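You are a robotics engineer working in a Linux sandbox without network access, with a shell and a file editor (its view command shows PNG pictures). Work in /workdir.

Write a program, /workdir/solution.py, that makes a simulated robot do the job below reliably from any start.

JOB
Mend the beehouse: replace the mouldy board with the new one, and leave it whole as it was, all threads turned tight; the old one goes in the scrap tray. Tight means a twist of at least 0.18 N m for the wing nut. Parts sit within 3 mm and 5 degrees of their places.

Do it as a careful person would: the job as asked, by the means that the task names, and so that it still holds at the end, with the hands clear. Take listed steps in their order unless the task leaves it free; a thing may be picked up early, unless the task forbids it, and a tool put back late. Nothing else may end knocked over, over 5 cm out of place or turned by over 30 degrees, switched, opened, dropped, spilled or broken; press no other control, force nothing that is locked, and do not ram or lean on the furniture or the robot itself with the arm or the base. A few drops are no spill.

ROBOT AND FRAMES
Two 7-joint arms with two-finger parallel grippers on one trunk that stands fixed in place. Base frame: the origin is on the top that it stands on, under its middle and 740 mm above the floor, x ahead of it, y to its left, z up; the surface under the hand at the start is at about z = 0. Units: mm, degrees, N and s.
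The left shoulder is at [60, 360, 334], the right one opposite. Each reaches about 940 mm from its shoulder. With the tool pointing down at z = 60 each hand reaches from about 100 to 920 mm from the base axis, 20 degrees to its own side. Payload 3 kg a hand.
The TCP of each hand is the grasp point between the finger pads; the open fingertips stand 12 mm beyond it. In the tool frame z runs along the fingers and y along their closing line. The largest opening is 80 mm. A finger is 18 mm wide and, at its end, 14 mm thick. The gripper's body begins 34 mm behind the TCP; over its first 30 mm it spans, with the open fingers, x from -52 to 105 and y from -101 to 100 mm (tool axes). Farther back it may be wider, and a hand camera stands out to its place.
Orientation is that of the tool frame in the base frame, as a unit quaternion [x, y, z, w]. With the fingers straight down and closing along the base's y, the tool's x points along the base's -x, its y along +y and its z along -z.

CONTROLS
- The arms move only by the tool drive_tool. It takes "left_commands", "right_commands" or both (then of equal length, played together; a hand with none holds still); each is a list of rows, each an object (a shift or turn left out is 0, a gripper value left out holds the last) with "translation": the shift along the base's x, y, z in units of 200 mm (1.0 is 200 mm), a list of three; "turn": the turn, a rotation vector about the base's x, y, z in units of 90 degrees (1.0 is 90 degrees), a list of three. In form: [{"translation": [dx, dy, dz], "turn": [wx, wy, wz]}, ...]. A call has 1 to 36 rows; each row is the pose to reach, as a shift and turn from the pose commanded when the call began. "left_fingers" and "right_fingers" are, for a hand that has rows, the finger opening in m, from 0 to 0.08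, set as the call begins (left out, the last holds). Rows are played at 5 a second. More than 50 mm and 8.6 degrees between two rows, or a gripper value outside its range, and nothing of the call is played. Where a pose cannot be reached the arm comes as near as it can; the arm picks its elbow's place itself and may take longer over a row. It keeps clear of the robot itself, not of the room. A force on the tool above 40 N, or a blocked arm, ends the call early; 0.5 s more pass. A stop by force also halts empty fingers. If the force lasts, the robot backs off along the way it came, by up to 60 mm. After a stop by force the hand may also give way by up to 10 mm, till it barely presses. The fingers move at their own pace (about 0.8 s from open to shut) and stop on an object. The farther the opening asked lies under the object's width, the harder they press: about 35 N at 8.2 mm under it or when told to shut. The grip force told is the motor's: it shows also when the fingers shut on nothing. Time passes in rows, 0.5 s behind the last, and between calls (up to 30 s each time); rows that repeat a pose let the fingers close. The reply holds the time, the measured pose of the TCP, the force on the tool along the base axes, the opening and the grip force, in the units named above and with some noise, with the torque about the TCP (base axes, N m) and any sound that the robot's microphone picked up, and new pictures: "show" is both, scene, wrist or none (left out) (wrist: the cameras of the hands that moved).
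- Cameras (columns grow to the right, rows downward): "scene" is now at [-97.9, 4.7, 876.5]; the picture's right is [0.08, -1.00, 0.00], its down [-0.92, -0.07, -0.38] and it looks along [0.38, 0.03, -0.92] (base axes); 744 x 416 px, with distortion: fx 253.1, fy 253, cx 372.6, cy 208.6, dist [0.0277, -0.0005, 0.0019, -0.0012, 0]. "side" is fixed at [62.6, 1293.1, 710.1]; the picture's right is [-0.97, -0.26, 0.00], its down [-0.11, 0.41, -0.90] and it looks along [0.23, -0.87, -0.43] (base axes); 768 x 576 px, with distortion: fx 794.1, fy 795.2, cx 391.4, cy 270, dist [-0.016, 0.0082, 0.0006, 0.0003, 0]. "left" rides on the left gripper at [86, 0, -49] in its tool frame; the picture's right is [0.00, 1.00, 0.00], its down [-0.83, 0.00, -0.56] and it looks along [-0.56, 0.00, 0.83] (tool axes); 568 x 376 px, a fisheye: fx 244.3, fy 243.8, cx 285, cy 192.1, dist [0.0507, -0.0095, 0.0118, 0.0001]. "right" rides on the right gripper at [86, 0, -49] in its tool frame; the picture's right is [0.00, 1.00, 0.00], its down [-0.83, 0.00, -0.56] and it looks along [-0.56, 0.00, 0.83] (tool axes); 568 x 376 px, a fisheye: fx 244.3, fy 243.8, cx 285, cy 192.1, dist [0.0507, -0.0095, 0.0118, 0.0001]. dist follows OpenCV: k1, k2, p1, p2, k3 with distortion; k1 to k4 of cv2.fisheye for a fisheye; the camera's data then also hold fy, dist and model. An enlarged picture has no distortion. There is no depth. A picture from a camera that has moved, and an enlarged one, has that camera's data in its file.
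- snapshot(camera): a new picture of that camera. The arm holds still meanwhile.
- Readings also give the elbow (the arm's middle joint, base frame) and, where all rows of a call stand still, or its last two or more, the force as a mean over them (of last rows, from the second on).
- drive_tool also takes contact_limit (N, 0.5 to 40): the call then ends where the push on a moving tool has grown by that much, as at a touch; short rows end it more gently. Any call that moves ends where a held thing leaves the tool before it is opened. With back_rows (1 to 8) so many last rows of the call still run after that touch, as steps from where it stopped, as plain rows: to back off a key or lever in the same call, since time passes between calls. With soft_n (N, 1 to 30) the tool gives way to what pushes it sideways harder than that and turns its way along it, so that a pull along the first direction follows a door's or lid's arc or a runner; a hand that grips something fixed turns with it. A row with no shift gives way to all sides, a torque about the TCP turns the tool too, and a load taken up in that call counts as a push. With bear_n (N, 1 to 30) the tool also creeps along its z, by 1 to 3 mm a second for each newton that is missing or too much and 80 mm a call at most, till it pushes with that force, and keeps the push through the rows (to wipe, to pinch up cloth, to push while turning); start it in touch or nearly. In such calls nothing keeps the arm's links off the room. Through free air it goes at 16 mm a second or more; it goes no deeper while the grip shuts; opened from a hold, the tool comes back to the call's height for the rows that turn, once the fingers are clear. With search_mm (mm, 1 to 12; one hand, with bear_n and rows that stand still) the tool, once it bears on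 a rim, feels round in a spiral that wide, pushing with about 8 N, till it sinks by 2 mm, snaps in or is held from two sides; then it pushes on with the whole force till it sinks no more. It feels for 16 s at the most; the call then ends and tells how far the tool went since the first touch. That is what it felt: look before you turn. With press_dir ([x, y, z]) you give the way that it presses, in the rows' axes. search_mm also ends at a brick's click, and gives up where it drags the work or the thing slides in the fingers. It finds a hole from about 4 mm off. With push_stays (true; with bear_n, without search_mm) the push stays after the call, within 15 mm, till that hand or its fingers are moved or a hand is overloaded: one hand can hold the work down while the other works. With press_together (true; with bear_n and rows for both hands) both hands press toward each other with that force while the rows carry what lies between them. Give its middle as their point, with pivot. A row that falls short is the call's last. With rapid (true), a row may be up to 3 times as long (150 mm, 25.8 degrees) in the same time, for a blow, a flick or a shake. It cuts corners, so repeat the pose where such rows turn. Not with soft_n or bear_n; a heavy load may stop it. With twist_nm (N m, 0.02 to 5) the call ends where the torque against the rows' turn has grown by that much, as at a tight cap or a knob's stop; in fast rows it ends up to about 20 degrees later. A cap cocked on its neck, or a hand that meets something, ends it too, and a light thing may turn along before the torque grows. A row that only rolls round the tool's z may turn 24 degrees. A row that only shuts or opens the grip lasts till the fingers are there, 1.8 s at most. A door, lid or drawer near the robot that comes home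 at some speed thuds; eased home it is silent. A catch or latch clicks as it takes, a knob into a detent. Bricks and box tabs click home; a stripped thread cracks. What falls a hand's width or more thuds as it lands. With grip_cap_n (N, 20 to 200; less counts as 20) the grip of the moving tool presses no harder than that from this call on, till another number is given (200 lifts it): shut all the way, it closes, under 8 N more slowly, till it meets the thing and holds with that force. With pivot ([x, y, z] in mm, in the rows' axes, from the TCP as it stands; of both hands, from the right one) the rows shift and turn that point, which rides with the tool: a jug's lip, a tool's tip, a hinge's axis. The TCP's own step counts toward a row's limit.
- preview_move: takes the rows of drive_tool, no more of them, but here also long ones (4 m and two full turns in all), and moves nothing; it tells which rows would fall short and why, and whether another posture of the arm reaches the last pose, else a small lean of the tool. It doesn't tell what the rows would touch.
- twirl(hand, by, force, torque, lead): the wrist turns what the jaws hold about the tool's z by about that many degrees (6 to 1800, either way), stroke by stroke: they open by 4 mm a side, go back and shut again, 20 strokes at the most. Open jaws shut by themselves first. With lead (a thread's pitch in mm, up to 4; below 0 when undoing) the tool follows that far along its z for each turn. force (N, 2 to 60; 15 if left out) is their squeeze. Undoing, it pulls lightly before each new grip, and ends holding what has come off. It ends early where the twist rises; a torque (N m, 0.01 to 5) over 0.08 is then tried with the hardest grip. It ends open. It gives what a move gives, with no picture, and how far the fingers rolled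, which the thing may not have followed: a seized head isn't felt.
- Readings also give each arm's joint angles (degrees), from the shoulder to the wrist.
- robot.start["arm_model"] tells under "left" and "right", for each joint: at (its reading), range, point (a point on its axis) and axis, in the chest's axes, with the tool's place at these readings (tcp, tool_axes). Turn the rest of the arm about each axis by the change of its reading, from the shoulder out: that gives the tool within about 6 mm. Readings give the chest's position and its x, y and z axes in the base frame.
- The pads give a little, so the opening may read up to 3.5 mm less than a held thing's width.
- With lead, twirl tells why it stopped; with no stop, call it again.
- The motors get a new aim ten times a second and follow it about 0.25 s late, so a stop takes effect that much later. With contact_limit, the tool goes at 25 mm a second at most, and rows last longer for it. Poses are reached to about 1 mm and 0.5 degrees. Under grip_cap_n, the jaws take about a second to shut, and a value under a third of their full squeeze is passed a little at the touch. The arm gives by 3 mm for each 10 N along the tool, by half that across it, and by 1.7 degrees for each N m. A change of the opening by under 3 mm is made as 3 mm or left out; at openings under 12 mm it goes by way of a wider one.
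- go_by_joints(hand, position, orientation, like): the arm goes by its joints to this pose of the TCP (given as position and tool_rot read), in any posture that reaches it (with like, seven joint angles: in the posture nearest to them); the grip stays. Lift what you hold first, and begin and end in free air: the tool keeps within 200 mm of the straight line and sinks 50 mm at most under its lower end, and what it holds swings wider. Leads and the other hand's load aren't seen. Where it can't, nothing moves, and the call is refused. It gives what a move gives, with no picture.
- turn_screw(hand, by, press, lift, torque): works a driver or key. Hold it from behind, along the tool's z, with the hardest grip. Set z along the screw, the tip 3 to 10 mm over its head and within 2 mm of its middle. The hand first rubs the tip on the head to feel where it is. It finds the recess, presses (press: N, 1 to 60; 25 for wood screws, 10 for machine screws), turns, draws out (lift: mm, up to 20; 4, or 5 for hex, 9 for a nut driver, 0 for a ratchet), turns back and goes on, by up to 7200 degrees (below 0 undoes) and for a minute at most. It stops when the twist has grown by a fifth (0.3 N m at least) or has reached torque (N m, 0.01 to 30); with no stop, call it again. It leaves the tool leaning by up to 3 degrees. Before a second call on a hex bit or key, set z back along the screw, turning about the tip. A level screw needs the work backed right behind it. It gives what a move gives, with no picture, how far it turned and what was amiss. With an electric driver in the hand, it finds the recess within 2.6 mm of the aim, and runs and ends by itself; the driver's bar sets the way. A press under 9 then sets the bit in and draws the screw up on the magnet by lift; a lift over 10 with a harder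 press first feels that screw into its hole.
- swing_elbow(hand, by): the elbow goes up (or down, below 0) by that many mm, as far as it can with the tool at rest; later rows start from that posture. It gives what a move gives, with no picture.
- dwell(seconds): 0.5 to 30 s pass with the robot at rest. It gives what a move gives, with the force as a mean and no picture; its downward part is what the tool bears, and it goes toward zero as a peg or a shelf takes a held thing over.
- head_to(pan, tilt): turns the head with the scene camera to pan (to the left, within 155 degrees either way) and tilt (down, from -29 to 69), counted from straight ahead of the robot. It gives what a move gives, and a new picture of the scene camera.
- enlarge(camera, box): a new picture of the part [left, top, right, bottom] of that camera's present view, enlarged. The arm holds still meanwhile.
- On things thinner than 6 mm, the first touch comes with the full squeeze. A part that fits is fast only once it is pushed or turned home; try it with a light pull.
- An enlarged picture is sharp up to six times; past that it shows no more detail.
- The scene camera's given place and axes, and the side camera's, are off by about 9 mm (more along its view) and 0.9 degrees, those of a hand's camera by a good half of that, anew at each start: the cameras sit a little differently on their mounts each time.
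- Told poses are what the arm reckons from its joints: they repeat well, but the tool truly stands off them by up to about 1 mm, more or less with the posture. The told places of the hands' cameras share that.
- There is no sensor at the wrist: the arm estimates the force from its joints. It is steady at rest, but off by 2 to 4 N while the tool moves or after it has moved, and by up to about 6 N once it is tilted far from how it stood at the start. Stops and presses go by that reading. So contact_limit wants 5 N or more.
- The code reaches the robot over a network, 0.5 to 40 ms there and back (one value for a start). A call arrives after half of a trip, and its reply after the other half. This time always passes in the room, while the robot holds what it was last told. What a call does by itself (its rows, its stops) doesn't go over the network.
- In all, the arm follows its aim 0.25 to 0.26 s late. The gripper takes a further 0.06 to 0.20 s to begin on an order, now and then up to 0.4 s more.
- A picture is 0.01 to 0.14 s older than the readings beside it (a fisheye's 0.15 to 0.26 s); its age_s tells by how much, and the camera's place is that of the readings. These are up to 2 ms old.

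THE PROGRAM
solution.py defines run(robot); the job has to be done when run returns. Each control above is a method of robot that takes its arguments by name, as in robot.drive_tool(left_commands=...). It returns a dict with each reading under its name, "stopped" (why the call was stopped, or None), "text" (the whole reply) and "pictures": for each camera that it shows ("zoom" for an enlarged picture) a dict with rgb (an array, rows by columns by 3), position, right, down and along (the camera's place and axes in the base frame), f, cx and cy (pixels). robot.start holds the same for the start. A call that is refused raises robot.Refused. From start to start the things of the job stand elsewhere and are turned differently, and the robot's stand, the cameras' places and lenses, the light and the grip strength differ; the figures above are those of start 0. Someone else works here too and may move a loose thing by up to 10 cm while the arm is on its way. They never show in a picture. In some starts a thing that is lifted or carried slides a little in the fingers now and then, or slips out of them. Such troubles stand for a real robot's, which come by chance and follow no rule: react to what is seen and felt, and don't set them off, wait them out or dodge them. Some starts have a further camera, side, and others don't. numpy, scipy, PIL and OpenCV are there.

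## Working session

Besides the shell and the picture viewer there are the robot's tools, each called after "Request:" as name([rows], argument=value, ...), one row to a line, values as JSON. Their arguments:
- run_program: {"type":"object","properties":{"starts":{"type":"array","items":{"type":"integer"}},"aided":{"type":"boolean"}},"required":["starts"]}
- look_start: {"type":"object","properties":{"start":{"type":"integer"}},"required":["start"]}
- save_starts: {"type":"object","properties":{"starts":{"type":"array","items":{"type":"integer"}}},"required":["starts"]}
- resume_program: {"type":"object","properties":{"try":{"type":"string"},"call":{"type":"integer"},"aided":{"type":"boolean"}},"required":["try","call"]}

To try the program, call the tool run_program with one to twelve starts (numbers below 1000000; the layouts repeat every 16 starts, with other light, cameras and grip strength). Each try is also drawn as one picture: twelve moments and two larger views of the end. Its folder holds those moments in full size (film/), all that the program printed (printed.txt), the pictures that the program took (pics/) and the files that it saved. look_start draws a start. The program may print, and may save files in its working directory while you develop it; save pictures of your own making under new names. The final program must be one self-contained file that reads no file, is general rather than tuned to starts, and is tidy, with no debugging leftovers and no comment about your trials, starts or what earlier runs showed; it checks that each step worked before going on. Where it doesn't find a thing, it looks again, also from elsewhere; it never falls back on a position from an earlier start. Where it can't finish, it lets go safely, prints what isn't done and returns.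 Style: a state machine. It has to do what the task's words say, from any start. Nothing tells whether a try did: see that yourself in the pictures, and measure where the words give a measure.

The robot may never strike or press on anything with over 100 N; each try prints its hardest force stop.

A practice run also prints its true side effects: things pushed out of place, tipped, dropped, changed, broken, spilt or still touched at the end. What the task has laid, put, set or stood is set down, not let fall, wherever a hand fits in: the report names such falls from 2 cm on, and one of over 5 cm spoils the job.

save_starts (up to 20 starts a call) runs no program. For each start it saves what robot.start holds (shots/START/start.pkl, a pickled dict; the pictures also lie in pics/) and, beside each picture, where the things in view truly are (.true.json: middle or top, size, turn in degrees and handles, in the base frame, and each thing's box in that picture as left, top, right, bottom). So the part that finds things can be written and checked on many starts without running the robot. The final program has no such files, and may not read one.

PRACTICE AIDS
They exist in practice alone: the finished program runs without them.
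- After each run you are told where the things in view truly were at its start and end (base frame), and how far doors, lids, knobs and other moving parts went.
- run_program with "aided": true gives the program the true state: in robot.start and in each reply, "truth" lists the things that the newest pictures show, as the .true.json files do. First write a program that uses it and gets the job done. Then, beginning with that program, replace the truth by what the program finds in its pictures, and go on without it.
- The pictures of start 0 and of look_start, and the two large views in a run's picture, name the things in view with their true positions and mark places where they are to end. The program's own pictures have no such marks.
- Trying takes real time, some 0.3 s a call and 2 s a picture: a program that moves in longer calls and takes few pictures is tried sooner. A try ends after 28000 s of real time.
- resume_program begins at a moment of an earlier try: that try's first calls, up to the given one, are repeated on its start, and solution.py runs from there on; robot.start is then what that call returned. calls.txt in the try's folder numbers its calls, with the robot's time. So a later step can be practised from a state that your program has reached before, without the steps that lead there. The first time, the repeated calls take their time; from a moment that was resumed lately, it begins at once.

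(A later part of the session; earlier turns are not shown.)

```bash
cd /workdir && sed -n 1,300p src/f_hands.py
```

```text
# ---------------------------------------------------------------- handling

CRUISE, HOVER, MARGINS = 230, 45, (30, 22, 14)
TRAIL = .85  # the share of the fingertips' way that a dragged part follows

# For each shape: the tool's usual pose on it, and the opening with which to come and go.
# A board is held off its middle, so that the rods pass on either side of the hand's body.
HOLDS = {BOARD: grip(-12.7, 0, 14), ROOF: grip(0, 0, 32), NUT: grip(0, 0, 14)}
OPENINGS = {BOARD: 69, ROOF: 60, NUT: 46}
# Postures of the left arm at rest: ready for work, and with its wide shoulder joint turned out of the right hand's way.
READY, TUCKED = [-55, 0, 0, 90, 0, 90, 0], [55, 0, -110, 90, 0, 90, 0]


def odd_grips(shape, pose):
    """Every tool pose in which a part at this pose can be held well enough to lay it down anew."""
    def over(x, y, floor, yaw, lean):
        return grip(x, y, floor + 12.4 * np.cos(np.radians(lean)) + 9 * abs(np.sin(np.radians(lean))), yaw, lean)

    leans = 0, 12, 24, 34, 42, -18
    if shape is ROOF:
        holds = [over(along, 0, 19, 0, lean) for lean in leans for along in (0, 25, -25, 70, -70)]
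    elif shape is BOARD:
        alongs = -12.7, 15, -40, 40, -62, 62
        holds = [over(along, 0, floor, 0, lean) for lean in leans for along in alongs for floor in (1.5, 10)]
        holds += [frame((0, 0, 8), (90, 0, 0)) @ over(0, 0, 12, yaw, lean) for lean in leans for yaw in (0, 180)]
        holds += [OVERTURNED @ over(62, 0, 1.5, 0, lean) for lean in (42, 34, 24)]
    else:
        holds = [over(0, 0, 1.5, yaw, lean) for lean in leans for yaw in (0, 25, -25)]
    grips = [pose @ flat(yaw=yaw) @ hold for hold in holds for yaw in (0, 180)]
    if shape is NUT:
        middle, tips = carry(pose, [NUT.middle, (0, 0, 15)])[:, :2]
        floor = carry(pose, NUT.skin)[:, 2].min() + 1.5
        grips += [over(*tips, floor, wings(pose) + yaw, lean) for lean in leans[1:] for yaw in (90, -90)]
        grips += [over(*middle, floor, wings(pose) + yaw, lean) for lean in leans for yaw in range(0, 360, 20)]
    fingertips = grid((-9, 9), steps(OPENINGS[shape] / 2 + 13, OPENINGS[shape] + 26), [12])
    return [goal for goal in grips if tilt(goal) > 125 and carry(goal, fingertips)[:, 2].min() > 0]


def eased(pose):
    """The tool pose, leant back so far that the hand clears a level top."""
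    x, y = pose[2, :2]
    excess = 180 - tilt(pose) - (45 if x > 2 * abs(y) else 18)
    return pose @ frame(turn=np.array([y, -x, 0]) / np.hypot(x, y) * excess) if excess > 0 else pose


def nut_lean(hold):
    """The lean at which to set down a nut that is held so, and how far that leaves it from standing.

    If it cannot be brought to rock onto its base, it is laid on the side of its hub.
    From there a grip on the tips of its wings stands it up.
    """
    leans = np.radians(np.arange(-20, 53, 2))
    tilts = np.degrees(np.arccos(np.clip(hold[2, 0] * np.sin(leans) - hold[2, 2] * np.cos(leans), -1, 1)))
    flaws = np.where(tilts < 30, tilts, 60 + np.abs(tilts - 90))
    return np.degrees(leans[flaws.argmin()]), flaws.min()


def wings(pose):
    """The direction of a nut's wings, seen from above."""
    return np.degrees(np.arctan2(pose[1, 0], pose[0, 0]))


def awkwardness(shape, pose, goal):
    """How badly a grip serves to set a part on its base. A nut is best held square to its wings and its axis."""
    hold = inv(pose) @ goal
    if shape is NUT:
        return 1.5 * nut_lean(hold)[1] + 5 * abs(wrap(heading(goal) - wings(pose), 90)) + 60 * abs(hold[2, 1])
    return np.abs(hold[:3, 3] - shape.middle) @ (.2, .2, 3) + 3 * differ(hold, eased(hold))[1]


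def girth(part, tool):
    """How wide a part is between the pads."""
    points = carry(inv(tool), part.skin())
    return np.ptp(points[(np.abs(points[:, 0]) < 10) & (points[:, 2] < 13), 1])


class Hands:
    """Looking, taking and setting down, with one arm at work and the other at rest."""

    def __init__(self, robot, bench):
        self.bench = bench
        self.right = Arm(robot, 'right', grip(300, -600, 520))
        self.left = Arm(robot, 'left', flat(60, 360, 0, 55) @ grip(560, 0, 520))
        self.lookouts = {self.right: grip(330, -200, 330, 0, 20), self.left: grip(330, 480, 400, 0, 20)}
        self.working, self.goal, self.troubled = None, None, []

    def other(self, arm):
        return self.left if arm is self.right else self.right

    def use(self, arm):
        """Makes this the arm at work."""
        if arm is not self.working:
            self.travel(self.other(arm), self.other(arm).rest)
            self.left.fold(READY if arm is self.left else TUCKED)
            self.working = arm
        if arm.tone is NO_TONE:
            self.calibrate(arm)

    def calibrate(self, arm):
        """Finds from the hand's own fingers where its camera sits, and from the bench top how it sees colours."""
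        for yaw in (0, 25, -25):
            self.travel(arm, flat(*self.lookouts[arm][:3, 3], yaw) @ grip(lean=20), 80)
            mount, share = mount_from_fingers(arm.look([90, 230, 480, 376]))
            if share > .75:
                arm.mount = mount
                arm.tone = bench_tone(arm.look())
                return
        raise Mishap(f'the {arm.side} camera does not show the fingers clearly')

    def route(self, arm, goal, gap, then=()):
        """Rows to the goal, straight or over the things, whichever leaves more room; None if there is no way."""
        plain, wide = [[]], []
        for height in (CRUISE, CRUISE + 90):
            up, down = ([arm.in_reach(at_height(pose, height))] * bool(pose[2, 3] < height) for pose in (arm.aim, goal))
            first, middle, last = (arm.drawn_in(goal, height + 20, share) for share in (0, .5, 1))
            plain += [up + down, up + [middle] + down]
            wide += [up + [first, last] + down, [first, last] + down]
        for detours in (plain, wide):
            ways = []
            for poses in (detour + [goal] for detour in detours):
                rooms = self.bench.clearances(arm, arm.path(*poses, pace=14), gap)
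                if rooms[-1] > 1 and np.trim_zeros(rooms > 1, 'f').all():
                    ways.append((np.square(np.maximum(28 - rooms, 0)).sum() + len(rooms), poses))
            for _, poses in sorted(ways, key=lambda way: way[0]):
                if arm.can(arm.path(*poses, *then)):
                    return arm.path(*poses) + [goal] * 2

    def travel(self, arm, goal, gap=None):
        if gap is None and close(arm.aim, goal, 1, 1):
            return
        rows = self.route(arm, goal, arm.gap if gap is None else gap)
        if not rows:
            raise Mishap(f'the {arm.side} hand has no free way')
        arm.play(rows, gap)

    def suits(self, arm, goal, gap, but=(), spare=0):
        """Whether the hand can come down to the goal from above."""
        if not arm.reaches(goal, spare):
            return False
        descent = [arm.in_reach(pose, 0) for pose in (goal, goal @ flat(z=-HOVER / 2), raised(goal, HOVER))]
        needed = 1.5 if goal[2, 3] > 40 else 4 + .75 * spare
        return self.bench.clearances(arm, descent, gap, but, laden=False).min() > needed

    def plan(self, arm, goals, gap, but=()):
        """The first goal that the arm can get to, and the rows that bring it above that goal.

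        A goal on the bench that has twice led to a mishap is passed over.
        """
        goals = (goal for goal in goals if goal[2, 3] > 40 or sum(close(goal, bad, 8, 8) for bad in self.troubled) < 2)
        for goal in islice((goal for goal in goals if self.suits(arm, goal, gap, but)), 30):
            self.use(arm)
            rows = self.route(arm, arm.in_reach(raised(goal, HOVER)), gap, [goal @ flat(z=-HOVER / 2), goal])
            if rows:
                self.goal = goal
                return goal, rows
        return None, None

    def grips(self, arm, part, pose, odd=False):
        """Tool poses for holding a part, the handiest first: for the stack, with the camera on the robot's side."""
        def strain(goal):
            return (max(250 - arm.span(raised(goal, HOVER)), 0) + .8 * (180 - tilt(goal)) + abs(arm.roll(goal)) / 12
                    + awkwardness(part.shape, pose, goal))

        def facing(goal):
            return abs(heading(self.bench.house.pose @ part.home @ inv(pose) @ goal))

        if odd:
            return sorted(odd_grips(part.shape, pose), key=strain)
        usual = (pose @ flat(yaw=yaw) @ HOLDS[part.shape] for yaw in (0, 180) if tilt(pose) < ASKEW)
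        return sorted(usual, key=strain if part.shape is NUT or part.home is None else facing)

    def plan_grip(self, arm, part, odd=False):
        return self.plan(arm, self.grips(arm, part, part.pose, odd), OPENINGS[part.shape], [part])

    def look_from(self, arm, *poses):
        """A view from the first of the poses that the arm can get to, or None."""
        self.use(arm)
        for pose in poses:
            rows = self.route(arm, arm.in_reach(pose), 80)
            if rows:
                arm.play(rows, 80)
                return arm.look()

    def look_round(self, thing):
        """Views from one place after another, first from above the thing's last place."""
        stations = [(self.right, grip(260, 0, 400)), (self.left, self.lookouts[self.left]),
                    (self.right, self.lookouts[self.right]), (self.right, grip(330, 130, 380, 180)),
                    (self.right, grip(400, 220, 340, 0, 20)), (self.right, grip(520, -220, 340, 0, 20)),
                    (self.right, grip(200, -140, 340, 140)), (self.left, grip(400, 560, 340, -140))]
        if thing.offset is not None:
            x, y = thing.pose[:2, 3]
            arm = self.left if y > 300 else self.right
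            stations.insert(0, (arm, flat(x, y, 330, arm.bearing(thing.pose)) @ grip(50, 0, 0, 0, 10)))
        for view in filter(None, (self.look_from(*station) for station in stations)):
            self.bench.note_bare(view)
            yield view

    def look_about(self, place, radius):
        """Enlarged views of all that lies within this radius of a place, from three sides."""
        arm = self.left if place[1] > 300 else self.right
        floor = place[2] + 100 + 60 * (apart(frame(place), self.bench.house.pose) < 130 and place[2] < 100)
        heights = [height for height in (150, CRUISE, 280, 330) if height > floor]
        for yaw in arm.bearing(frame(place)) - 45 * arm.sign + np.array([-100, 0, 100]):
            view = self.look_from(arm, *(grip(*place[:2], height, yaw) for height in heights))
            if view:
                uv = np.clip(view.pixels(place + circle(0, 0, 10, radius)[:, :3]), 0, view.image.shape[1::-1])
                yield arm.look([*uv.min(0).astype(int).tolist(), *uv.max(0).astype(int).tolist()])

    def find(self, thing):
        """Looks for a thing that stands on its base. Returns the view that shows it."""
        for view in self.look_round(thing):
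            if self.bench.spot(view, thing):
                return view
        raise Mishap(f'the {thing.name} is not to be found')

    def locate(self, part):
        """Looks for a part that may lie anyhow: by its colour from afar, then by its outline from several sides."""
        tried = []
        for view in self.look_round(part):
            for place in self.bench.patches(view, part)[:3]:
                if all(norm(place - other) > 15 for other in tried):
                    tried.append(place)
                    if self.bench.pin_down([view, *self.look_about(place, part.shape.radius + 40)], part, place):
                        return
        raise Mishap(f'the {part.name} is not to be found')

    def look_at_house(self):
        """A look from close beside the house, which shows its rods and its top part."""
        arm, house = self.right, self.bench.house
        self.use(arm)
        yaw = 180 * (abs(wrap(heading(house.pose))) > 90)
        self.travel(arm, house.pose @ flat(yaw=yaw) @ grip(-12.7, -55, CRUISE - 20), 80)
        return arm.look()

    def view_house(self):
        view = self.look_at_house()
        if not self.bench.spot(view, self.bench.house):
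            raise Mishap('the beehouse is not as it should be', self.bench.house)
        return view

    def trace(self, part):
        """Finds a part that has got away: on the rods, on their tips or elsewhere. Lays it anew if it lies badly."""
        bench, house, seat, perched = self.bench, self.bench.house, None, False
        if part.home is not None and apart(part.pose, house.pose @ part.home) < 40:
            seat, view = part.pose if part.carrier is house else house.pose @ part.home, self.look_at_house()
            part.set(seat, house)
            if bench.sits(view, part):
                return
            part.set(at_height(seat, ROD_TOP))
            perched = part.shape is not NUT and bench.track(view, part, 12)
        if not perched:
            self.locate(part)
        if seat is not None and differ(part.pose, seat)[0] < 6 and tilt(part.pose) < ASKEW:
            part.set(seat, house)
            return
        for _ in range(4):
            if bench.lies_well(part) or not self.relay(part):
                return

    def approach(self, arm, part, odd=False):
        """Brings the open hand above the part and looks at it there. Returns the pose in which to grip it."""
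        on_rods = part.carrier is self.bench.house and part.shape is not NUT
        for _ in range(4):
            goal, rows = self.plan_grip(arm, part, odd)
            if not rows:
                raise Mishap(f'the {arm.side} hand cannot get at the {part.name}', part)
            arm.play(rows, OPENINGS[part.shape])
            hold, seen = inv(part.pose) @ goal, self.bench.house if on_rods else part
            if not self.bench.spot(arm.look(), seen):
                raise Mishap(f'the {part.name} is not where it was', seen)
            for yaw in (0, 180) if part.shape is NUT else (0,):
                if close(part.pose @ flat(yaw=yaw) @ hold, goal, 6, 5):
                    return part.pose @ flat(yaw=yaw) @ hold
        raise Mishap(f'the {part.name} is seen somewhere else each time', part)

    def seize(self, arm, part, odd=False):
        """Shuts the fingers on a part, without lifting it."""
        goal = self.approach(arm, part, odd)
        arm.move(arm.in_reach(goal @ flat(z=-HOVER / 2), 0), pace=12, settle=0)
        if arm.feel(goal, 10) > 1.5 and arm.feel(goal, 10) > 1.5:
            raise Mishap(f'something is in the way at the {part.name}', part)
        if part.shape is NUT and tilt(part.pose) > 80:
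            arm.feel(raised(goal, -5), 6)
            arm.move(raised(arm.aim, 1.2), settle=1)
        arm.move(gap=0, settle=1)
        arm.width = arm.gap
        if abs(arm.gap + 1 - girth(part, goal)) > 3.5:
            raise Mishap(f'the fingers did not shut on the {part.name}', part)

    def lift(self, arm, part):
        """Lifts a seized part clear of the bench, or of the rods."""
        start, before = arm.aim, (part.carrier, part.offset)
        rise = max(ROD_TOP + 22 - part.bottom(), 20) if apart(part.pose, self.bench.house.pose) < 60 else HOVER
        part.carrier, part.offset, arm.held = arm, inv(start) @ part.pose, part
        arm.move(arm.in_reach(raised(start, rise)), pace=8)
        if arm.load > 9:
            arm.move(start, pace=5)
            arm.held, (part.carrier, part.offset) = None, before
            raise Mishap(f'the {part.name} does not come free')
        self.check_hold(arm)
```

```bash
cd /workdir && sed -n 301,600p src/f_hands.py
```

```text
    def take(self, arm, part, odd=False):
        self.seize(arm, part, odd)
        self.lift(arm, part)

    def check_hold(self, arm):
        """Looks how the held part now lies between the fingers."""
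        part, view = arm.held, arm.look()
        if abs(arm.gap - arm.width) < 4:
            if part.shape is NUT:
                return view
            for reach in (7, 16):
                pose, share = fit_in_hand(view, part.shape, part.pose, reach)
                if share > .55:
                    part.set(pose, arm)
                    return view
        raise Mishap(f'the {part.name} has slipped', part)

    def let_go(self, arm, part, rise):
        arm.held = None
        arm.move(arm.in_reach(raised(arm.aim, rise)), gap=OPENINGS[part.shape], pace=15)
        return arm.look()

    def lower(self, arm, place):
        """Lowers the held part until it touches. Returns how far above the place it then is."""
        part = arm.held
        goal = arm.in_reach(raised(place, -6) @ inv(part.offset), 0)
        for _ in range(2):
            height = arm.feel(goal, 7) - 6
            if height < 2.5:
                break
        return height

    def setting(self, arm, place):
        """The tool's pose that sets the held part down at the place, as nearly level as the hand can lean.

        A board that lies on its face is stood on its end for a better grip, if the hand can lean so far.
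        """
        offset, shape = arm.held.offset, arm.held.shape
        pose = eased(place @ inv(offset)) @ offset
        if shape is NUT and tilt(pose) > 1:
            pose = grip(yaw=heading(place @ inv(offset)), lean=nut_lean(inv(offset))[0]) @ offset
        elif tilt(pose) > 90:
            ends = (place @ frame(turn=(0, way, 0)) for way in (90, -90))
            pose = next((end for end in ends if tilt(end @ inv(offset)) > 119), place @ OVERTURNED)
        pose[:3, 3] += place[:3, 3] - carry(pose, shape.middle)
        return at_height(pose, place[2, 3] - (shape.skin @ pose[2, :3]).min()) @ inv(offset)

    def bring(self, arm, places, tray=None):
        """Carries the held part to above the first of the places that suits, and returns that place."""
        part = arm.held
        for place in islice(places, 240):
            goal = self.setting(arm, place)
            pose = goal @ part.offset
            regrips = (self.suits(hand, regrip, OPENINGS[part.shape], [part], 4)
                       for hand in (arm, self.other(arm)) for regrip in self.grips(hand, part, pose, True)[:2])
            if tilt(pose) > 45 and not tray and not any(regrips):
                continue
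            rows = self.plan(arm, [arm.in_reach(goal) if tray else goal], arm.gap, [tray])[1]
            if rows:
                arm.play(rows)
                return place
        raise Mishap(f'there is no place for the {part.name}')

    def set_down(self, arm, place, blind=False):
        """Lowers the held part to the place under it, lets go and looks how it has come to lie."""
        part = arm.held
        pose = self.setting(arm, place) @ part.offset
        if self.lower(arm, pose) > 9 and not blind:
            raise Mishap(f'something lies under the {part.name}')
        self.bench.lay(part, pose if tilt(pose) > 80 else place)
        view = self.let_go(arm, part, HOVER)
        if tilt(pose) > ASKEW or not self.bench.spot(view, part):
            self.locate(part)

    def discard(self):
        """Lays what the right hand holds in the tray."""
        arm, tray = self.right, self.bench.tray
        for _ in range(4):
            before = tray.pose
            place = self.bring(arm, self.turns(arm, raised(before, TRAY_FLOOR)), tray)
            if not self.bench.track(self.check_hold(arm), tray):
                break
            if close(before, tray.pose, 4, 3):
                return self.set_down(arm, tray.pose @ inv(before) @ place)
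        raise Mishap('the scrap tray is not where it was', tray)

    def turns(self, arm, place):
        """The place either way round, first as it suits the wrist better."""
        return sorted((place, place @ flat(yaw=180)), key=lambda pose: abs(arm.roll(pose @ inv(arm.held.offset))))

    def places(self, arm, part, margin):
        """Where this arm may lay a part so that the right hand can take it again, not in the way of the new board."""
        new = self.bench.new
        stuck = new is not part and new.carrier is None and not self.takes(self.right, new, new.pose)
        for place in self.bench.free_places(part, {arm, self.right}, margin, [new] * stuck):
            if self.takes(self.right, part, place) and (arm is self.right or self.takes(arm, part, place, True)):
                yield place

    def reserve(self, parts):
        """Shares out the bench among parts that will be laid aside, with as wide a margin as all of them can have."""
        for margin in MARGINS:
            reserved = self.bench.reserved = {}
            for part in parts:
                for place in islice(self.places(self.left if part is self.bench.new else self.right, part, margin), 1):
                    reserved[part] = place
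            if len(reserved) == len(parts):
                return

    def park(self, arm, blind=False):
        """Lays the held part aside: at its reserved place if that is still free, else at any other."""
        bench, part = self.bench, arm.held

        def choices():
            if part in bench.reserved and bench.room(part.shape, bench.reserved[part], [part]) > 10:
                yield bench.reserved[part]
            for margin in MARGINS:
                yield from islice(self.places(arm, part, margin), 0, 40, 4)
            bench.reserved.clear()
            yield from islice(self.places(arm, part, MARGINS[-1]), 0, 100, 10)
            yield from bench.free_places(part, [arm], MARGINS[-1])

        place = self.bring(arm, (pose for choice in choices() for pose in self.turns(arm, choice)))
        if not blind:
            self.check_hold(arm)
        bench.reserved.pop(part, None)
        self.set_down(arm, place, blind)

    def takes(self, arm, part, pose, odd=False):
        """Whether the hand could take the part, with ease, if it lay at this pose."""
        return any(apart(goal, frame(self.other(arm).shoulder)) > 225 and arm.reaches(raised(goal, HOVER), 15)
                   and self.suits(arm, goal, OPENINGS[part.shape], [part], 15)
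                   for goal in self.grips(arm, part, pose, odd))

    def handicap(self, arm, part):
        """How ill suited an arm is to take a part anyhow: by the best grip that it has, and by how far off it is."""
        goals = (goal for goal in self.grips(arm, part, part.pose, True)
                 if self.suits(arm, goal, OPENINGS[part.shape], [part]))
        awkward = next((awkwardness(part.shape, part.pose, goal) for goal in goals), np.inf)
        return awkward + apart(part.pose, frame(arm.shoulder)) / 25

    def relay(self, part):
        """Takes a part anyhow and lays it anew. False if no hand can get at it."""
        for arm in sorted((self.left, self.right), key=lambda arm: self.handicap(arm, part)):
            if self.plan_grip(arm, part, True)[1]:
                self.take(arm, part, True)
                self.park(arm)
                return True
        return False

    def pick_up(self, part):
        """Takes a part with the right hand as it should be held; where it lies badly for that, first lays it anew."""
        for _ in range(4):
            if part.carrier is self.bench.house or self.plan_grip(self.right, part)[1]:
                break
            if not self.relay(part):
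                self.drag(part)
        self.take(self.right, part)

    def thread(self):
        """Lowers the part in the right hand over the rods to its place. False if it has to be gripped anew first."""
        arm, bench = self.right, self.bench
        part, house = arm.held, bench.house

        def over(place, y=0):
            return at_height(flat(y=y) @ place, ROD_TOP + (20 if y else 9)) @ inv(part.offset)

        for _ in range(4):
            homes = (part.home @ flat(yaw=yaw) for yaw in range(0, 360, 30 if part.shape is NUT else 360))
            home = min(homes, key=lambda way: abs(heading(over(house.pose @ way))))
            self.travel(arm, over(house.pose @ home, -30 if part.shape is NUT else -80))
            if not bench.spot(self.check_hold(arm), house):
                raise Mishap('the beehouse is not where it was', house)
            place = house.pose @ home
            self.travel(arm, raised(over(place), 15))
            view = self.check_hold(arm)
            if part.shape is NUT:
                place = bench.on_rod(view, place)
            if not self.suits(arm, place @ inv(part.offset), arm.gap, bench.stack()):
                return False
            arm.move(over(place), pace=6)
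            height = self.lower(arm, place)
            if height < min(9, ROD_TOP - 2.5 - place[2, 3]):
                part.set(place, house)
                if not bench.sits(self.let_go(arm, part, HOVER), part):
                    raise Mishap(f'the {part.name} does not sit on the rods', part)
                return True
            arm.move(raised(over(place), 12), pace=8)
        return False

    def clear(self, arm):
        """Draws the hand up out of the work and lays aside what it holds. Returns a part that has got away."""
        part, lost = arm.held, None
        if self.goal is not None:
            self.troubled.append(self.goal)
            self.goal = None
        if part and arm.gap < 2.5:
            part.set(flat(*part.pose[:2, 3], 0, heading(part.pose)))
            arm.held, lost = None, part
        arm.raise_elbow()
        if arm.aim[2, 3] < CRUISE - 5:
            gap = 0 if arm.held or arm.gap < 2.5 else min(arm.gap + 12, 80)
            with suppress(Mishap):
                arm.move(arm.in_reach(at_height(arm.aim, CRUISE)), gap=gap, pace=10)
        if arm.held:
            try:
                self.check_hold(arm)
            except Mishap:
                if arm.gap < 2.5:
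                    return self.clear(arm)
                self.park(arm, blind=True)
            else:
                self.park(arm)
        return lost

    def withdraw(self):
        """Lets go of what is held, at worst on whatever lies under it, and takes both hands out of the way."""
        for arm in (self.right, self.left):
            with suppress(Mishap, arm.robot.Refused):
                self.clear(arm)
            with suppress(Mishap, arm.robot.Refused):
                if arm.held:
                    arm.feel(at_height(arm.aim, 0), 7)
                    arm.held.set(arm.held.pose)
                    self.let_go(arm, arm.held, HOVER)
                self.travel(arm, arm.rest)

    def lanes(self, part):
        """The free ways, as rows of shifts, along which a part can slide to where a hand takes it; shortest first."""
        others, skin = [box for thing in self.bench.things([part]) for box in thing.blocks()], part.skin()
        least = np.clip(distance(others, skin).min() - 2, 2, 12)
        for shift in sorted(grid(steps(210, 30), steps(210, 30), [0]), key=norm):
            lane, end = [frame(shift * share) for share in np.linspace(1 / 6, 1, 6)], frame(TRAIL * shift) @ part.pose
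            rooms = (distance(others, carry(step, skin)).min() for step in lane)
            if norm(shift) > 55 and end[0, 3] > 150 and min(rooms) >= least:
                if self.takes(self.right, part, end) or self.takes(self.left, part, end, True):
                    yield lane

    def drag(self, part):
        """Draws a part that no hand can grip into the open, with the shut fingertips on its top."""
        top = part.shape.height + 12
        touches = [(arm, arm.in_reach(part.pose @ grip(*np.multiply(part.shape.half, spot), top, yaw), 12))
                   for arm in (self.right, self.left) for yaw in range(0, 360, 20)
                   for spot in ((.7, 0), (-.7, 0), (.7, .5), (.7, -.5), (-.7, .5), (-.7, -.5))]
        touches = [(arm, goal) for arm, goal in touches if goal[2, 2] < -.8 and self.suits(arm, goal, 0, [part])]
        touches.sort(key=lambda touch: (touch[1][2, 2].round(1), abs(touch[0].roll(touch[1]))))
        pulls = ((arm, goal, lane) for lane in self.lanes(part) for arm, goal in touches
                 if lane[-1][:3, 3] @ (goal - part.pose)[:3, 3] > 0
                 and all(self.suits(arm, step @ goal, 0, [part]) for step in lane))
        for arm, goal, lane in islice(pulls, 25):
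            rows = self.plan(arm, [goal], 0, [part])[1]
            if rows and arm.can(rows + [goal] + [step @ goal for step in lane]):
                return self.draw(arm, part, goal, rows, lane[-1][:3, 3])
        raise Mishap(f'no hand can get at the {part.name}', part)

    def draw(self, arm, part, goal, rows, shift):
        before = part.pose
        arm.play(rows, 0)
        if not self.bench.spot(arm.look(), part):
            raise Mishap(f'the {part.name} is not where it was', part)
        if apart(before, part.pose) > 8:
            return
        arm.move(raised(goal, 14), pace=12, settle=0)
        if arm.feel(raised(goal, -8), 6) > 2:
            pressed = raised(arm.aim, -1.8)
            arm.move(pressed, frame(shift) @ pressed, pace=2.5)
            part.set(frame(TRAIL * shift) @ part.pose)
        arm.move(arm.in_reach(raised(arm.aim, 60)), pace=15)
        (self.find if tilt(part.pose) < ASKEW else self.locate)(part)
```

```bash
cd /workdir && cat src/g_nuts.py src/h_job.py; cat devtail.py; cat ev.sh lg.sh sub.py
```

```text
# ---------------------------------------------------------------- wing nuts

PITCH, TIGHT = 1.0, .18


class Winder:
    """Turns a wing nut on its rod in strokes of the right wrist. The pads hold its hub, with the wings between them."""

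    def __init__(self, hands, nut):
        self.arm, self.bench, self.nut = hands.right, hands.bench, nut
        hands.seize(self.arm, nut)

    @property
    def height(self):
        return self.nut.offset[2, 3]

    def roll(self, angle, rise, gap):
        arm, count = self.arm, int(np.ceil(abs(angle) / 23))
        rows = [raised(arm.aim @ flat(yaw=-angle * share), rise * share) for share in np.arange(1, count + 1) / count]
        arm.play([arm.aim] * (gap is not None) + rows + rows[-1:] * (count == 1), gap)

    def turn(self, angle):
        """One stroke by up to this angle, anticlockwise above 0; with a new grip first if the wrist needs it."""
        way, grip_anew = np.sign(angle), None
        if 92 - way * self.arm.roll(self.arm.aim) < min(abs(angle), 30):
            self.roll(-180 * way, 0, OPENINGS[NUT])
            grip_anew = 0
        angle = way * min(abs(angle), 92 - way * self.arm.roll(self.arm.aim), 180)
        self.roll(angle, PITCH * angle / 360, grip_anew)
        self.nut.offset = raised(self.nut.offset @ flat(yaw=angle), PITCH * angle / 360)
        if abs(self.arm.gap - self.arm.width) > 4:
            raise Mishap(f'the fingers have lost the {self.nut.name}', self.nut)

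    def turn_to(self, height):
        while abs(height - self.height) > .02:
            self.turn(360 * (height - self.height) / PITCH)

    def is_fast(self):
        """Whether the nut withstands a light pull."""
        arm = self.arm
        start, level = arm.aim, arm.pose[2, 3]
        arm.move(raised(start, 2.5), settle=1)
        fast = arm.pose[2, 3] - level < 1.4
        if fast:
            arm.move(start, settle=0)
        return fast

    def undo(self):
        self.turn_to(max(self.height, NUT_START - .5))
        while self.is_fast():
            if self.height > NUT_START + 3:
                raise Mishap(f'the {self.nut.name} does not come off')
            self.turn(180)

    def start(self):
        """Presses the nut lightly on the rod and turns it. If the thread does not take, turns back and says False."""
        arm = self.arm
        arm.move(raised(arm.aim, -1), settle=0)
        self.turn_to(self.height - 1.5 * PITCH)
        arm.move(raised(arm.aim, 1), settle=0)
        if self.is_fast():
            return True
        arm.move(raised(arm.aim, -2.5), settle=0)
        self.turn_to(self.height + 2 * PITCH)
        return False

    def house_turn(self):
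        """Looks how far the house has turned clockwise with the nut since the last look."""
        house, view = self.bench.house, self.arm.look()
        before, rod = house.pose, frame(self.nut.pose[:3, 3])
        for turn in (0, -8):
            house.set(rod @ flat(yaw=turn) @ inv(rod) @ before)
            if self.bench.track(view, house, 4):
                return wrap(heading(before) - heading(house.pose))
        house.set(before)
        return 0

    def tighten(self):
        """Runs the nut down, then turns it in small steps until it stands fast. Returns the twist that it then bears.

        The twist is felt only roughly; the sure sign is that the whole house begins to turn with the nut.
        """
        arm = self.arm
        idle, twists, turns = [arm.twist], [0], []
        while self.height > NUT_SEAT + 1.05 * PITCH:
            self.turn(360 * (NUT_SEAT + PITCH - self.height) / PITCH)
            idle.append(arm.twist)
        self.house_turn()
        while self.height > NUT_SEAT - 3 * PITCH:
            self.turn(-5 if np.mean(twists[-4:]) > .1 else -10)
            twists.append(arm.twist - np.mean(idle))
            turns.append(self.house_turn())
            if twists[-1] > .7 or sum(turns[-2:]) > 2:
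                self.nut.offset = at_height(self.nut.offset, NUT_SEAT)
                return np.mean(twists[-2:])
        raise Mishap(f'the {self.nut.name} does not get tight', self.nut)
# ---------------------------------------------------------------- the job


class Job:
    """The state machine. Each state does one step, checks it, and returns the next state."""

    PATIENCE = 14

    def __init__(self, robot):
        self.bench = Bench()
        self.hands = Hands(robot, self.bench)
        self.failures = Mishap, robot.Refused, ValueError, cv2.error  # the last two: a picture shows too little
        self.origin = None
        self.aside, self.tight, self.lost = [], [], []
        self.state, self.interrupted, self.mishaps = self.survey, None, 0

    def run(self):
        while self.state:
            try:
                self.state = self.state()
            except self.failures as mishap:
                print('Mishap:', mishap)
                self.mishaps += 1
                self.note_lost(getattr(mishap, 'lost', None))
                if self.state != self.recover:
                    self.interrupted = self.state
                self.state = self.recover if self.mishaps <= self.PATIENCE else self.give_up

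    def note_lost(self, thing):
        if thing and thing not in self.lost:
            self.lost.append(thing)

    def survey(self):
        hands, bench = self.hands, self.bench
        view = hands.find(bench.house)
        if not bench.spot(view, bench.leaflet):
            with suppress(Mishap):
                hands.find(bench.leaflet)
        for thing in (bench.tray, bench.new):
            if not bench.spot(view, thing):
                hands.find(thing)
        bench.note_bare(view)
        hands.view_house()
        self.origin = bench.house.pose
        return self.fetch

    def fetch(self):
        """Plans where the parts will lie, and brings the new board to the right hand if it can be gripped as yet."""
        hands, bench = self.hands, self.bench
        parts = [bench.roof, bench.boards[-1], bench.boards[-2], *bench.nuts]
        if not hands.plan_grip(hands.right, bench.new)[1]:
            hands.reserve([bench.new] + parts)
            hands.relay(bench.new)
        hands.reserve(parts)
        return self.unscrew

    def unscrew(self):
        hands = self.hands
        nut = next((nut for nut in self.bench.nuts if nut.carrier is self.bench.house), None)
        if not nut:
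            return self.unstack
        Winder(hands, nut).undo()
        hands.lift(hands.right, nut)
        hands.park(hands.right)
        return self.unscrew

    def unstack(self):
        hands, bench, part = self.hands, self.bench, self.bench.top()
        if part is bench.house:
            print('No board is mouldy.')
            return self.restack
        if part.shape is BOARD and not part.colours:
            bench.examine(hands.view_house(), part)
        if part is bench.mouldy:
            bench.new.home = part.home
            self.aside.append(bench.new)
            return self.scrap
        if part not in self.aside:
            self.aside.append(part)
        hands.take(hands.right, part)
        hands.park(hands.right)
        return self.unstack

    def scrap(self):
        hands, bench = self.hands, self.bench
        if bench.mouldy.carrier is not bench.tray:
            hands.pick_up(bench.mouldy)
            hands.discard()
            return self.scrap
        if bench.top().shape is BOARD and not bench.top().colours:
            bench.examine(hands.view_house(), bench.top())
        return self.restack

    def restack(self):
        part = next((part for part in reversed(self.aside) if not self.bench.in_place(part)), None)
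        if not part:
            return self.fasten
        self.mount(part)
        return self.restack

    def mount(self, part):
        self.hands.pick_up(part)
        if not self.hands.thread():
            raise Mishap(f'the {part.name} does not go on the rods as it is held')

    def fasten(self):
        hands = self.hands
        nut = next((nut for nut in self.bench.nuts if nut not in self.tight), None)
        if not nut:
            return self.square
        if nut.carrier is not self.bench.house:
            self.mount(nut)
        winder = Winder(hands, nut)
        if winder.height > NUT_START - PITCH and not winder.start():
            hands.lift(hands.right, nut)
            raise Mishap(f'the thread of the {nut.name} does not take')
        twist = winder.tighten()
        hands.let_go(hands.right, nut, HOVER)
        print(f'The {nut.name} bears {twist:.2f} N m.')
        if twist < TIGHT:
            raise Mishap(f'the house turns before the {nut.name} is tight')
        self.tight.append(nut)
        return self.fasten

    def square(self):
        """Takes the house by its ridge and puts it back, if tightening has shifted it."""
        hands, arm, house = self.hands, self.hands.right, self.bench.house
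        for _ in range(3):
            hands.view_house()
            if close(house.pose, self.origin, 1.2, 1) or apart(house.pose, self.origin) > 25:
                break
            shift = self.origin @ inv(house.pose)
            hands.seize(arm, self.bench.roof)
            arm.move(raised(arm.aim, 6), raised(shift @ arm.aim, 6), shift @ arm.aim, pace=2, turn=2)
            house.set(self.origin)
            hands.let_go(arm, self.bench.roof, CRUISE - 20 - arm.aim[2, 3])
        return self.inspect

    def inspect(self):
        hands, bench = self.hands, self.bench
        if bench.mouldy:
            hands.find(bench.mouldy)
            if bench.mouldy.carrier is not bench.tray:
                return self.scrap
        hands.use(hands.right)
        hands.travel(hands.right, hands.right.rest)
        print('Done.')

    def recover(self):
        """Frees the hands, finds again what was lost, and goes back to the state that was interrupted."""
        hands, bench = self.hands, self.bench
        if hands.working:
            self.note_lost(hands.clear(hands.working))
        while self.lost:
            thing = self.lost[0]
            if thing.shape in HOLDS and thing.offset is not None:
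                hands.trace(thing)
            else:
                hands.find(thing)
            self.lost.pop(0)
        return self.interrupted

    def give_up(self):
        bench = self.bench
        self.hands.withdraw()
        undone = [f'the {part.name} is not in its place' for part in self.aside if not bench.in_place(part)]
        undone += [f'the {nut.name} is not known to be tight' for nut in bench.nuts if nut not in self.tight]
        if not bench.mouldy:
            undone.append('the mouldy board is not replaced')
        elif bench.mouldy.carrier is not bench.tray:
            undone.append('the mouldy board is not in the tray')
        print('Not done:', '; '.join(undone) or 'the last check')


def run(robot):
    Job(robot).run()


# ================================================================ development harness (not part of the final program)
import pickle, traceback, time as _time, sys as _sys, types as _types
np.set_printoptions(precision=1, suppress=True, linewidth=200)
_LOG = open('log.txt', 'w', buffering=1)
_print = print
def log(*a): _print(*a, file=_LOG)
def print(*a): log('PRINT', *a); _print(*a)
_KEYS = ('t:', 'left_', 'right_', 'chest', 'head', 'stop')
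_f = lambda v, n=1: ' '.join(f'{x:.{n}f}' for x in v)
_P = lambda p: f'[{_f(p[:3, 3])} {heading(p):.1f}]'
_S = dict(calls=0, views=[], truth={}, job=None)

class Proxy:
    def __init__(s, robot): s._r = robot; s.start = robot.start; s.Refused = robot.Refused
    def __getattr__(s, name):
        if name.startswith('_'): raise AttributeError(name)
        def call(**kw):
            o = getattr(s._r, name)(**kw); _S['calls'] += 1
            for t in o.get('truth') or []: _S['truth'][t['name'] + (str(round(t['centre'][0] / 40)) if 0 else '')] = t
            _S['last'] = o.get('truth') or _S.get('last')
            if name == 'preview_move' and 'fall short' in o['text']: log('   preview', o['text'][:330].replace('\n', ' '))
            if name == 'go_by_joints': log(f"#{_S['calls']} fold", o['left_joint angles'])
            if name == 'drive_tool':
                side = 'left' if 'left_commands' in kw else 'right'
                g = lambda k: o[f'{side}_{k}']
                extra = ' / '.join(l for l in o['text'].split('\n') if not l.startswith(_KEYS) and 'joints allow' not in l)
                log(f"#{_S['calls']} {o['t']} {side[0]} n{len(kw[side + '_commands'])} [{_f(g('position'))}] {heading(frame(turn=Rotation.from_quat(g('tool_rot')).as_rotvec(degrees=True))):.0f} F[{_f(g('contact_force'), 0)}] T{g('torque')[2]:.2f} g{g('finger_gap')} j[{_f(g('joint angles'), 0)}]", (o['stopped'] or '').replace('stopped in ', '').replace(' hand): the force on the tool', '')[:50], extra[:200])
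            return o
        return call

def _true(thing):
    key = {'beehouse': 'slate', 'roof': 'nest roof', 'board 4': 'mouldy', 'board 5': 'green', 'board 6': 'orange', 'board 3': 'red'}.get(thing.name, 'wing' if 'nut' in thing.name else thing.name)
    c = [t for t in _S.get('last') or [] if t['name'].startswith(key)]
    if not c or thing.offset is None: return ''
    t = min(c, key=lambda t: norm(np.array(t.get('centre', t.get('top')))[:2] - thing.pose[:2, 3]))
    mid = carry(thing.pose, (0, 0, thing.shape.height / 2)); e = mid - t.get('centre', t.get('top'))
    return f"err[{_f(e)} {wrap(heading(thing.pose) - t['yaw'] - (0 if 'nut' in thing.name else 90), 360 if thing.shape is BOARD else 180):.1f}] tilt{t.get('tilt')}"

def _wrap(owner, name, after=None, before=None):
    f = owner[name] if isinstance(owner, dict) else getattr(owner, name)
    def g(*a, **k):
        if before: before(*a, **k)
        r = f(*a, **k)
        if after: after(r, *a, **k)
        return r
    g.__name__ = name
    if isinstance(owner, dict): owner[name] = g
    else: setattr(owner, name, g)

def _view(v, arm, box=None):
    _S['views'].append(dict(tag=str(_S['calls']), side=arm.side, pic=v.picture, p=v.tool[:3, 3], gap=v.gap, mount=arm.mount, tone=arm.tone, truth=_S.get('last'), call=_S['calls'],
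                            world=[(t.name, t.pose) for t in _S['job'].bench.things()]))
    log(f"   look {len(_S['views']) - 1} #{_S['calls']}")
_G = globals()
_wrap(Arm, 'look', _view)
_wrap(_G, 'align', lambda r, *a: _S.__setitem__('share', r[1]))
_wrap(_G, 'seek', lambda r, *a: log('   seek', r[0] is not None and _P(r[0]), round(float(r[1]), 2)))
_wrap(_G, 'closed_end', lambda r, *a: log('   end', round(float(r), 2)))
_wrap(_G, 'mount_from_fingers', lambda r, *a: log('   mount', r[0][:3, 3] - CAMERA[:3, 3], round(r[1], 2)))
_wrap(_G, 'fit_in_hand', lambda r, v, sh, p, reach: log('   fit', (inv(p) @ r[0])[:3, 3], turn_of(inv(p) @ r[0]), round(r[1], 2)))
_wrap(Bench, 'match', lambda r, *a: _S.setdefault('shares', []).append(f'{r:.2f}'))
_wrap(Bench, 'track', lambda r, b, v, t, *a: log('   track', t.name, r, ','.join(_S.pop('shares', [])), _P(t.pose), _true(t)))
_wrap(Bench, 'on_rod', lambda r, b, v, p: log('   rod', (r - p)[:2, 3], round(_S['share'], 2)))
_wrap(Bench, 'examine', lambda r, b, v, t: log('   examine', t.name, b.mouldy is t, np.round(t.colours, 2).tolist()))
_wrap(Hands, 'check_hold', lambda r, h, arm: log('   hold', arm.held.name, arm.held.offset[:3, 3], _true(arm.held)))
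_wrap(Hands, 'reserve', lambda r, h, p: log('   reserved', *[t.name + _P(p) for t, p in h.bench.reserved.items()]))
_wrap(Hands, 'lower', lambda r, *a: log('   lower', round(r, 1)))
_wrap(Winder, 'is_fast', lambda r, w: log('   fast', r, round(w.height, 2)))
_wrap(_G, 'fit_outline', lambda r, s, sh, st, fr: log('   outline', len(s), _P(r[0]), f'tilt{tilt(r[0]):.0f} {r[1]:.2f}'))
_wrap(Bench, 'patches', lambda r, *a: log('   patches', *[p[:2] for p in r]))
_wrap(Bench, 'pin_down', lambda r, b, v, t, p: log('   PIN', t.name, r, _P(t.pose), f'tilt{tilt(t.pose):.0f}', _true(t)))
if DROP:
    def _arm_drop(h, arm, part, *a):
        r = _S.setdefault('rng', np.random.default_rng(int(abs(arm.robot.start['right_position'][0] * 10 + arm.robot.start['left_position'][1] * 1000)) + len(DROP)))
        _S['fuse'] = None
        if _S.setdefault('drops', 0) < DROP[0] and r.random() < DROP[1 + (part.shape is not NUT)] and _S['job'].state.__name__ != 'recover':
            _S['fuse'] = int(r.integers(8, 34)); _S['drops'] += 1
    _wrap(Hands, 'lift', before=_arm_drop)
    _play = Arm.play
    def _dropping(arm, rows, gap=None, **lim):
        n = _S.get('fuse')
        if n is None or not arm.held or lim: return _play(arm, rows, gap, **lim)
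        if n >= len(rows) - 1:
            _S['fuse'] = max(n - len(rows), 0); return _play(arm, rows, gap)
        _S['fuse'] = None; _S['job'].mishaps -= 1
        if n: _play(arm, rows[:n])
        if arm.held.bottom() > ROD_TOP + 15 and arm.held.shape is not NUT: arm.move(arm.aim @ frame(turn=(0, _S['rng'].uniform(-10, 10), 0)), settle=0)
        _print('DROP', arm.held.name, _P(arm.held.pose)); log('DROP', arm.held.name, _P(arm.held.pose))
        _play(arm, [arm.aim] * 3, 80); _play(arm, [raised(arm.aim, 12)] * 2); _play(arm, [arm.aim] * 2, 0)
        raise Mishap('dropped on purpose')
    Arm.play = _dropping
for _n in ('find', 'trace', 'locate', 'relay', 'clear', 'seize', 'bring', 'set_down', 'thread', 'drag', 'view_house'):
    _wrap(Hands, _n, before=lambda h, *a, _n=_n, **k: log('>', _n, *[getattr(x, 'name', None) or getattr(x, 'side', '') for x in a]))

class _Pick(pickle.Pickler):
    def persistent_id(s, o):
        if isinstance(o, Proxy): return 'robot'
        for k in ('BOARD', 'ROOF', 'NUT', 'FOOT', 'TRAY', 'LEAFLET', 'TRUNK', 'Job', 'Bench', 'Hands', 'Arm', 'Thing', 'Mishap'):
            if o is _G[k]: return k
def _load(path, robot):
    class U(pickle.Unpickler):
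        def persistent_load(s, k): return robot if k == 'robot' else _G[k]
        def find_class(s, m, n): return robot.Refused if 'Refused' in n else super().find_class(m, n)
    return U(open(path, 'rb')).load()
def _state(job, *a, _n=None):
    log(f"== {_n} at call {_S['calls']}")
    try: _Pick(open(f"job_{_S['calls']}.pkl", 'wb')).dump(job)
    except Exception as e: log('no pickle', e)
for _n in ('survey', 'fetch', 'unscrew', 'unstack', 'scrap', 'restack', 'fasten', 'square', 'inspect', 'recover'):
    _wrap(Job, _n, before=partial(_state, _n=_n))

def run(robot):
    robot = Proxy(robot)
    try:
        if RESUME:
            miss = lambda j: sum(norm(a.pose[:3, 3] - robot.start[a.side + '_position']) for a in (j.hands.left, j.hands.right))
            path = min(RESUME.split(','), key=lambda p: miss(_load(p, robot)))
            job = _load(path, robot); _S['calls'] = int(path.split('_')[-1][:-4])
            for a in (job.hands.left, job.hands.right):
                if isinstance(a.tone, tuple) and isinstance(a.tone[0], tuple): a.tone = NO_TONE
            if not hasattr(job.bench, 'mouldy'):
                job.bench.mouldy = job.mouldy
                if job.mouldy: job.mouldy.colours = job.mouldy.colours[:2]
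        else: job = Job(robot)
        _S['job'] = job
        Job.PATIENCE = LIMIT
        if STOP == 'after':
            _rec = Job.recover
            def recover(self): _rec(self); _print('recovered')
            Job.recover = recover; job.state = job.recover
        elif STOP: setattr(Job, STOP, lambda self: None)
        job.run()
    except Exception:
        log(traceback.format_exc()); _print(traceback.format_exc()[-600:])
    finally:
        pickle.dump(_S['views'], open('data.pkl', 'wb')); _print('\n' * 3)
# ev.sh RUN FROMPATTERN NLINES [nth]: events only
n=$(grep -n "$2" runs/$1/log.txt | sed -n "${4:-1}p" | cut -d: -f1); tail -n +$n runs/$1/log.txt | grep -v "^   look\|preview\|outline\|^   end\|^#.*g79\.[0-9]\|^#.*g80\|fold" | sed -E 's/ j\[[^]]*\]//; s/ T-?[0-9.]+ / /; s/\(right hand\): the held thing left the tool/LEFT/; s/ +/ /g; s/changed by as much as was asked.*/touch/' | cut -c1-${W:-115} | head -$3
# lg.sh RUN PATTERN BEFORE AFTER [width] [nth]
n=$(grep -n "$2" runs/$1/log.txt | sed -n "${6:-1}p" | cut -d: -f1); sed -n "$((n-$3>0?n-$3:1)),$((n+$4))p" runs/$1/log.txt | sed -E 's/ j\[[^]]*\]//; s/   preview (left|right) hand would fall short:/ PV/' | cut -c1-${5:-150}
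def sub(f,a,b):
    f=f if '/' in f or f.endswith('.py') else __import__('glob').glob(f'/workdir/src/{f}_*.py')[0]
    s=open(f).read(); assert s.count(a)==1,(f,a,s.count(a)); open(f,'w').write(s.replace(a,b))
def between(f,a,b,new):
    f=f if '/' in f or f.endswith('.py') else __import__('glob').glob(f'/workdir/src/{f}_*.py')[0]
    s=open(f).read(); i=s.index(a); j=s.index(b,i+1) if b else len(s); open(f,'w').write(s[:i]+new+s[j:])
```

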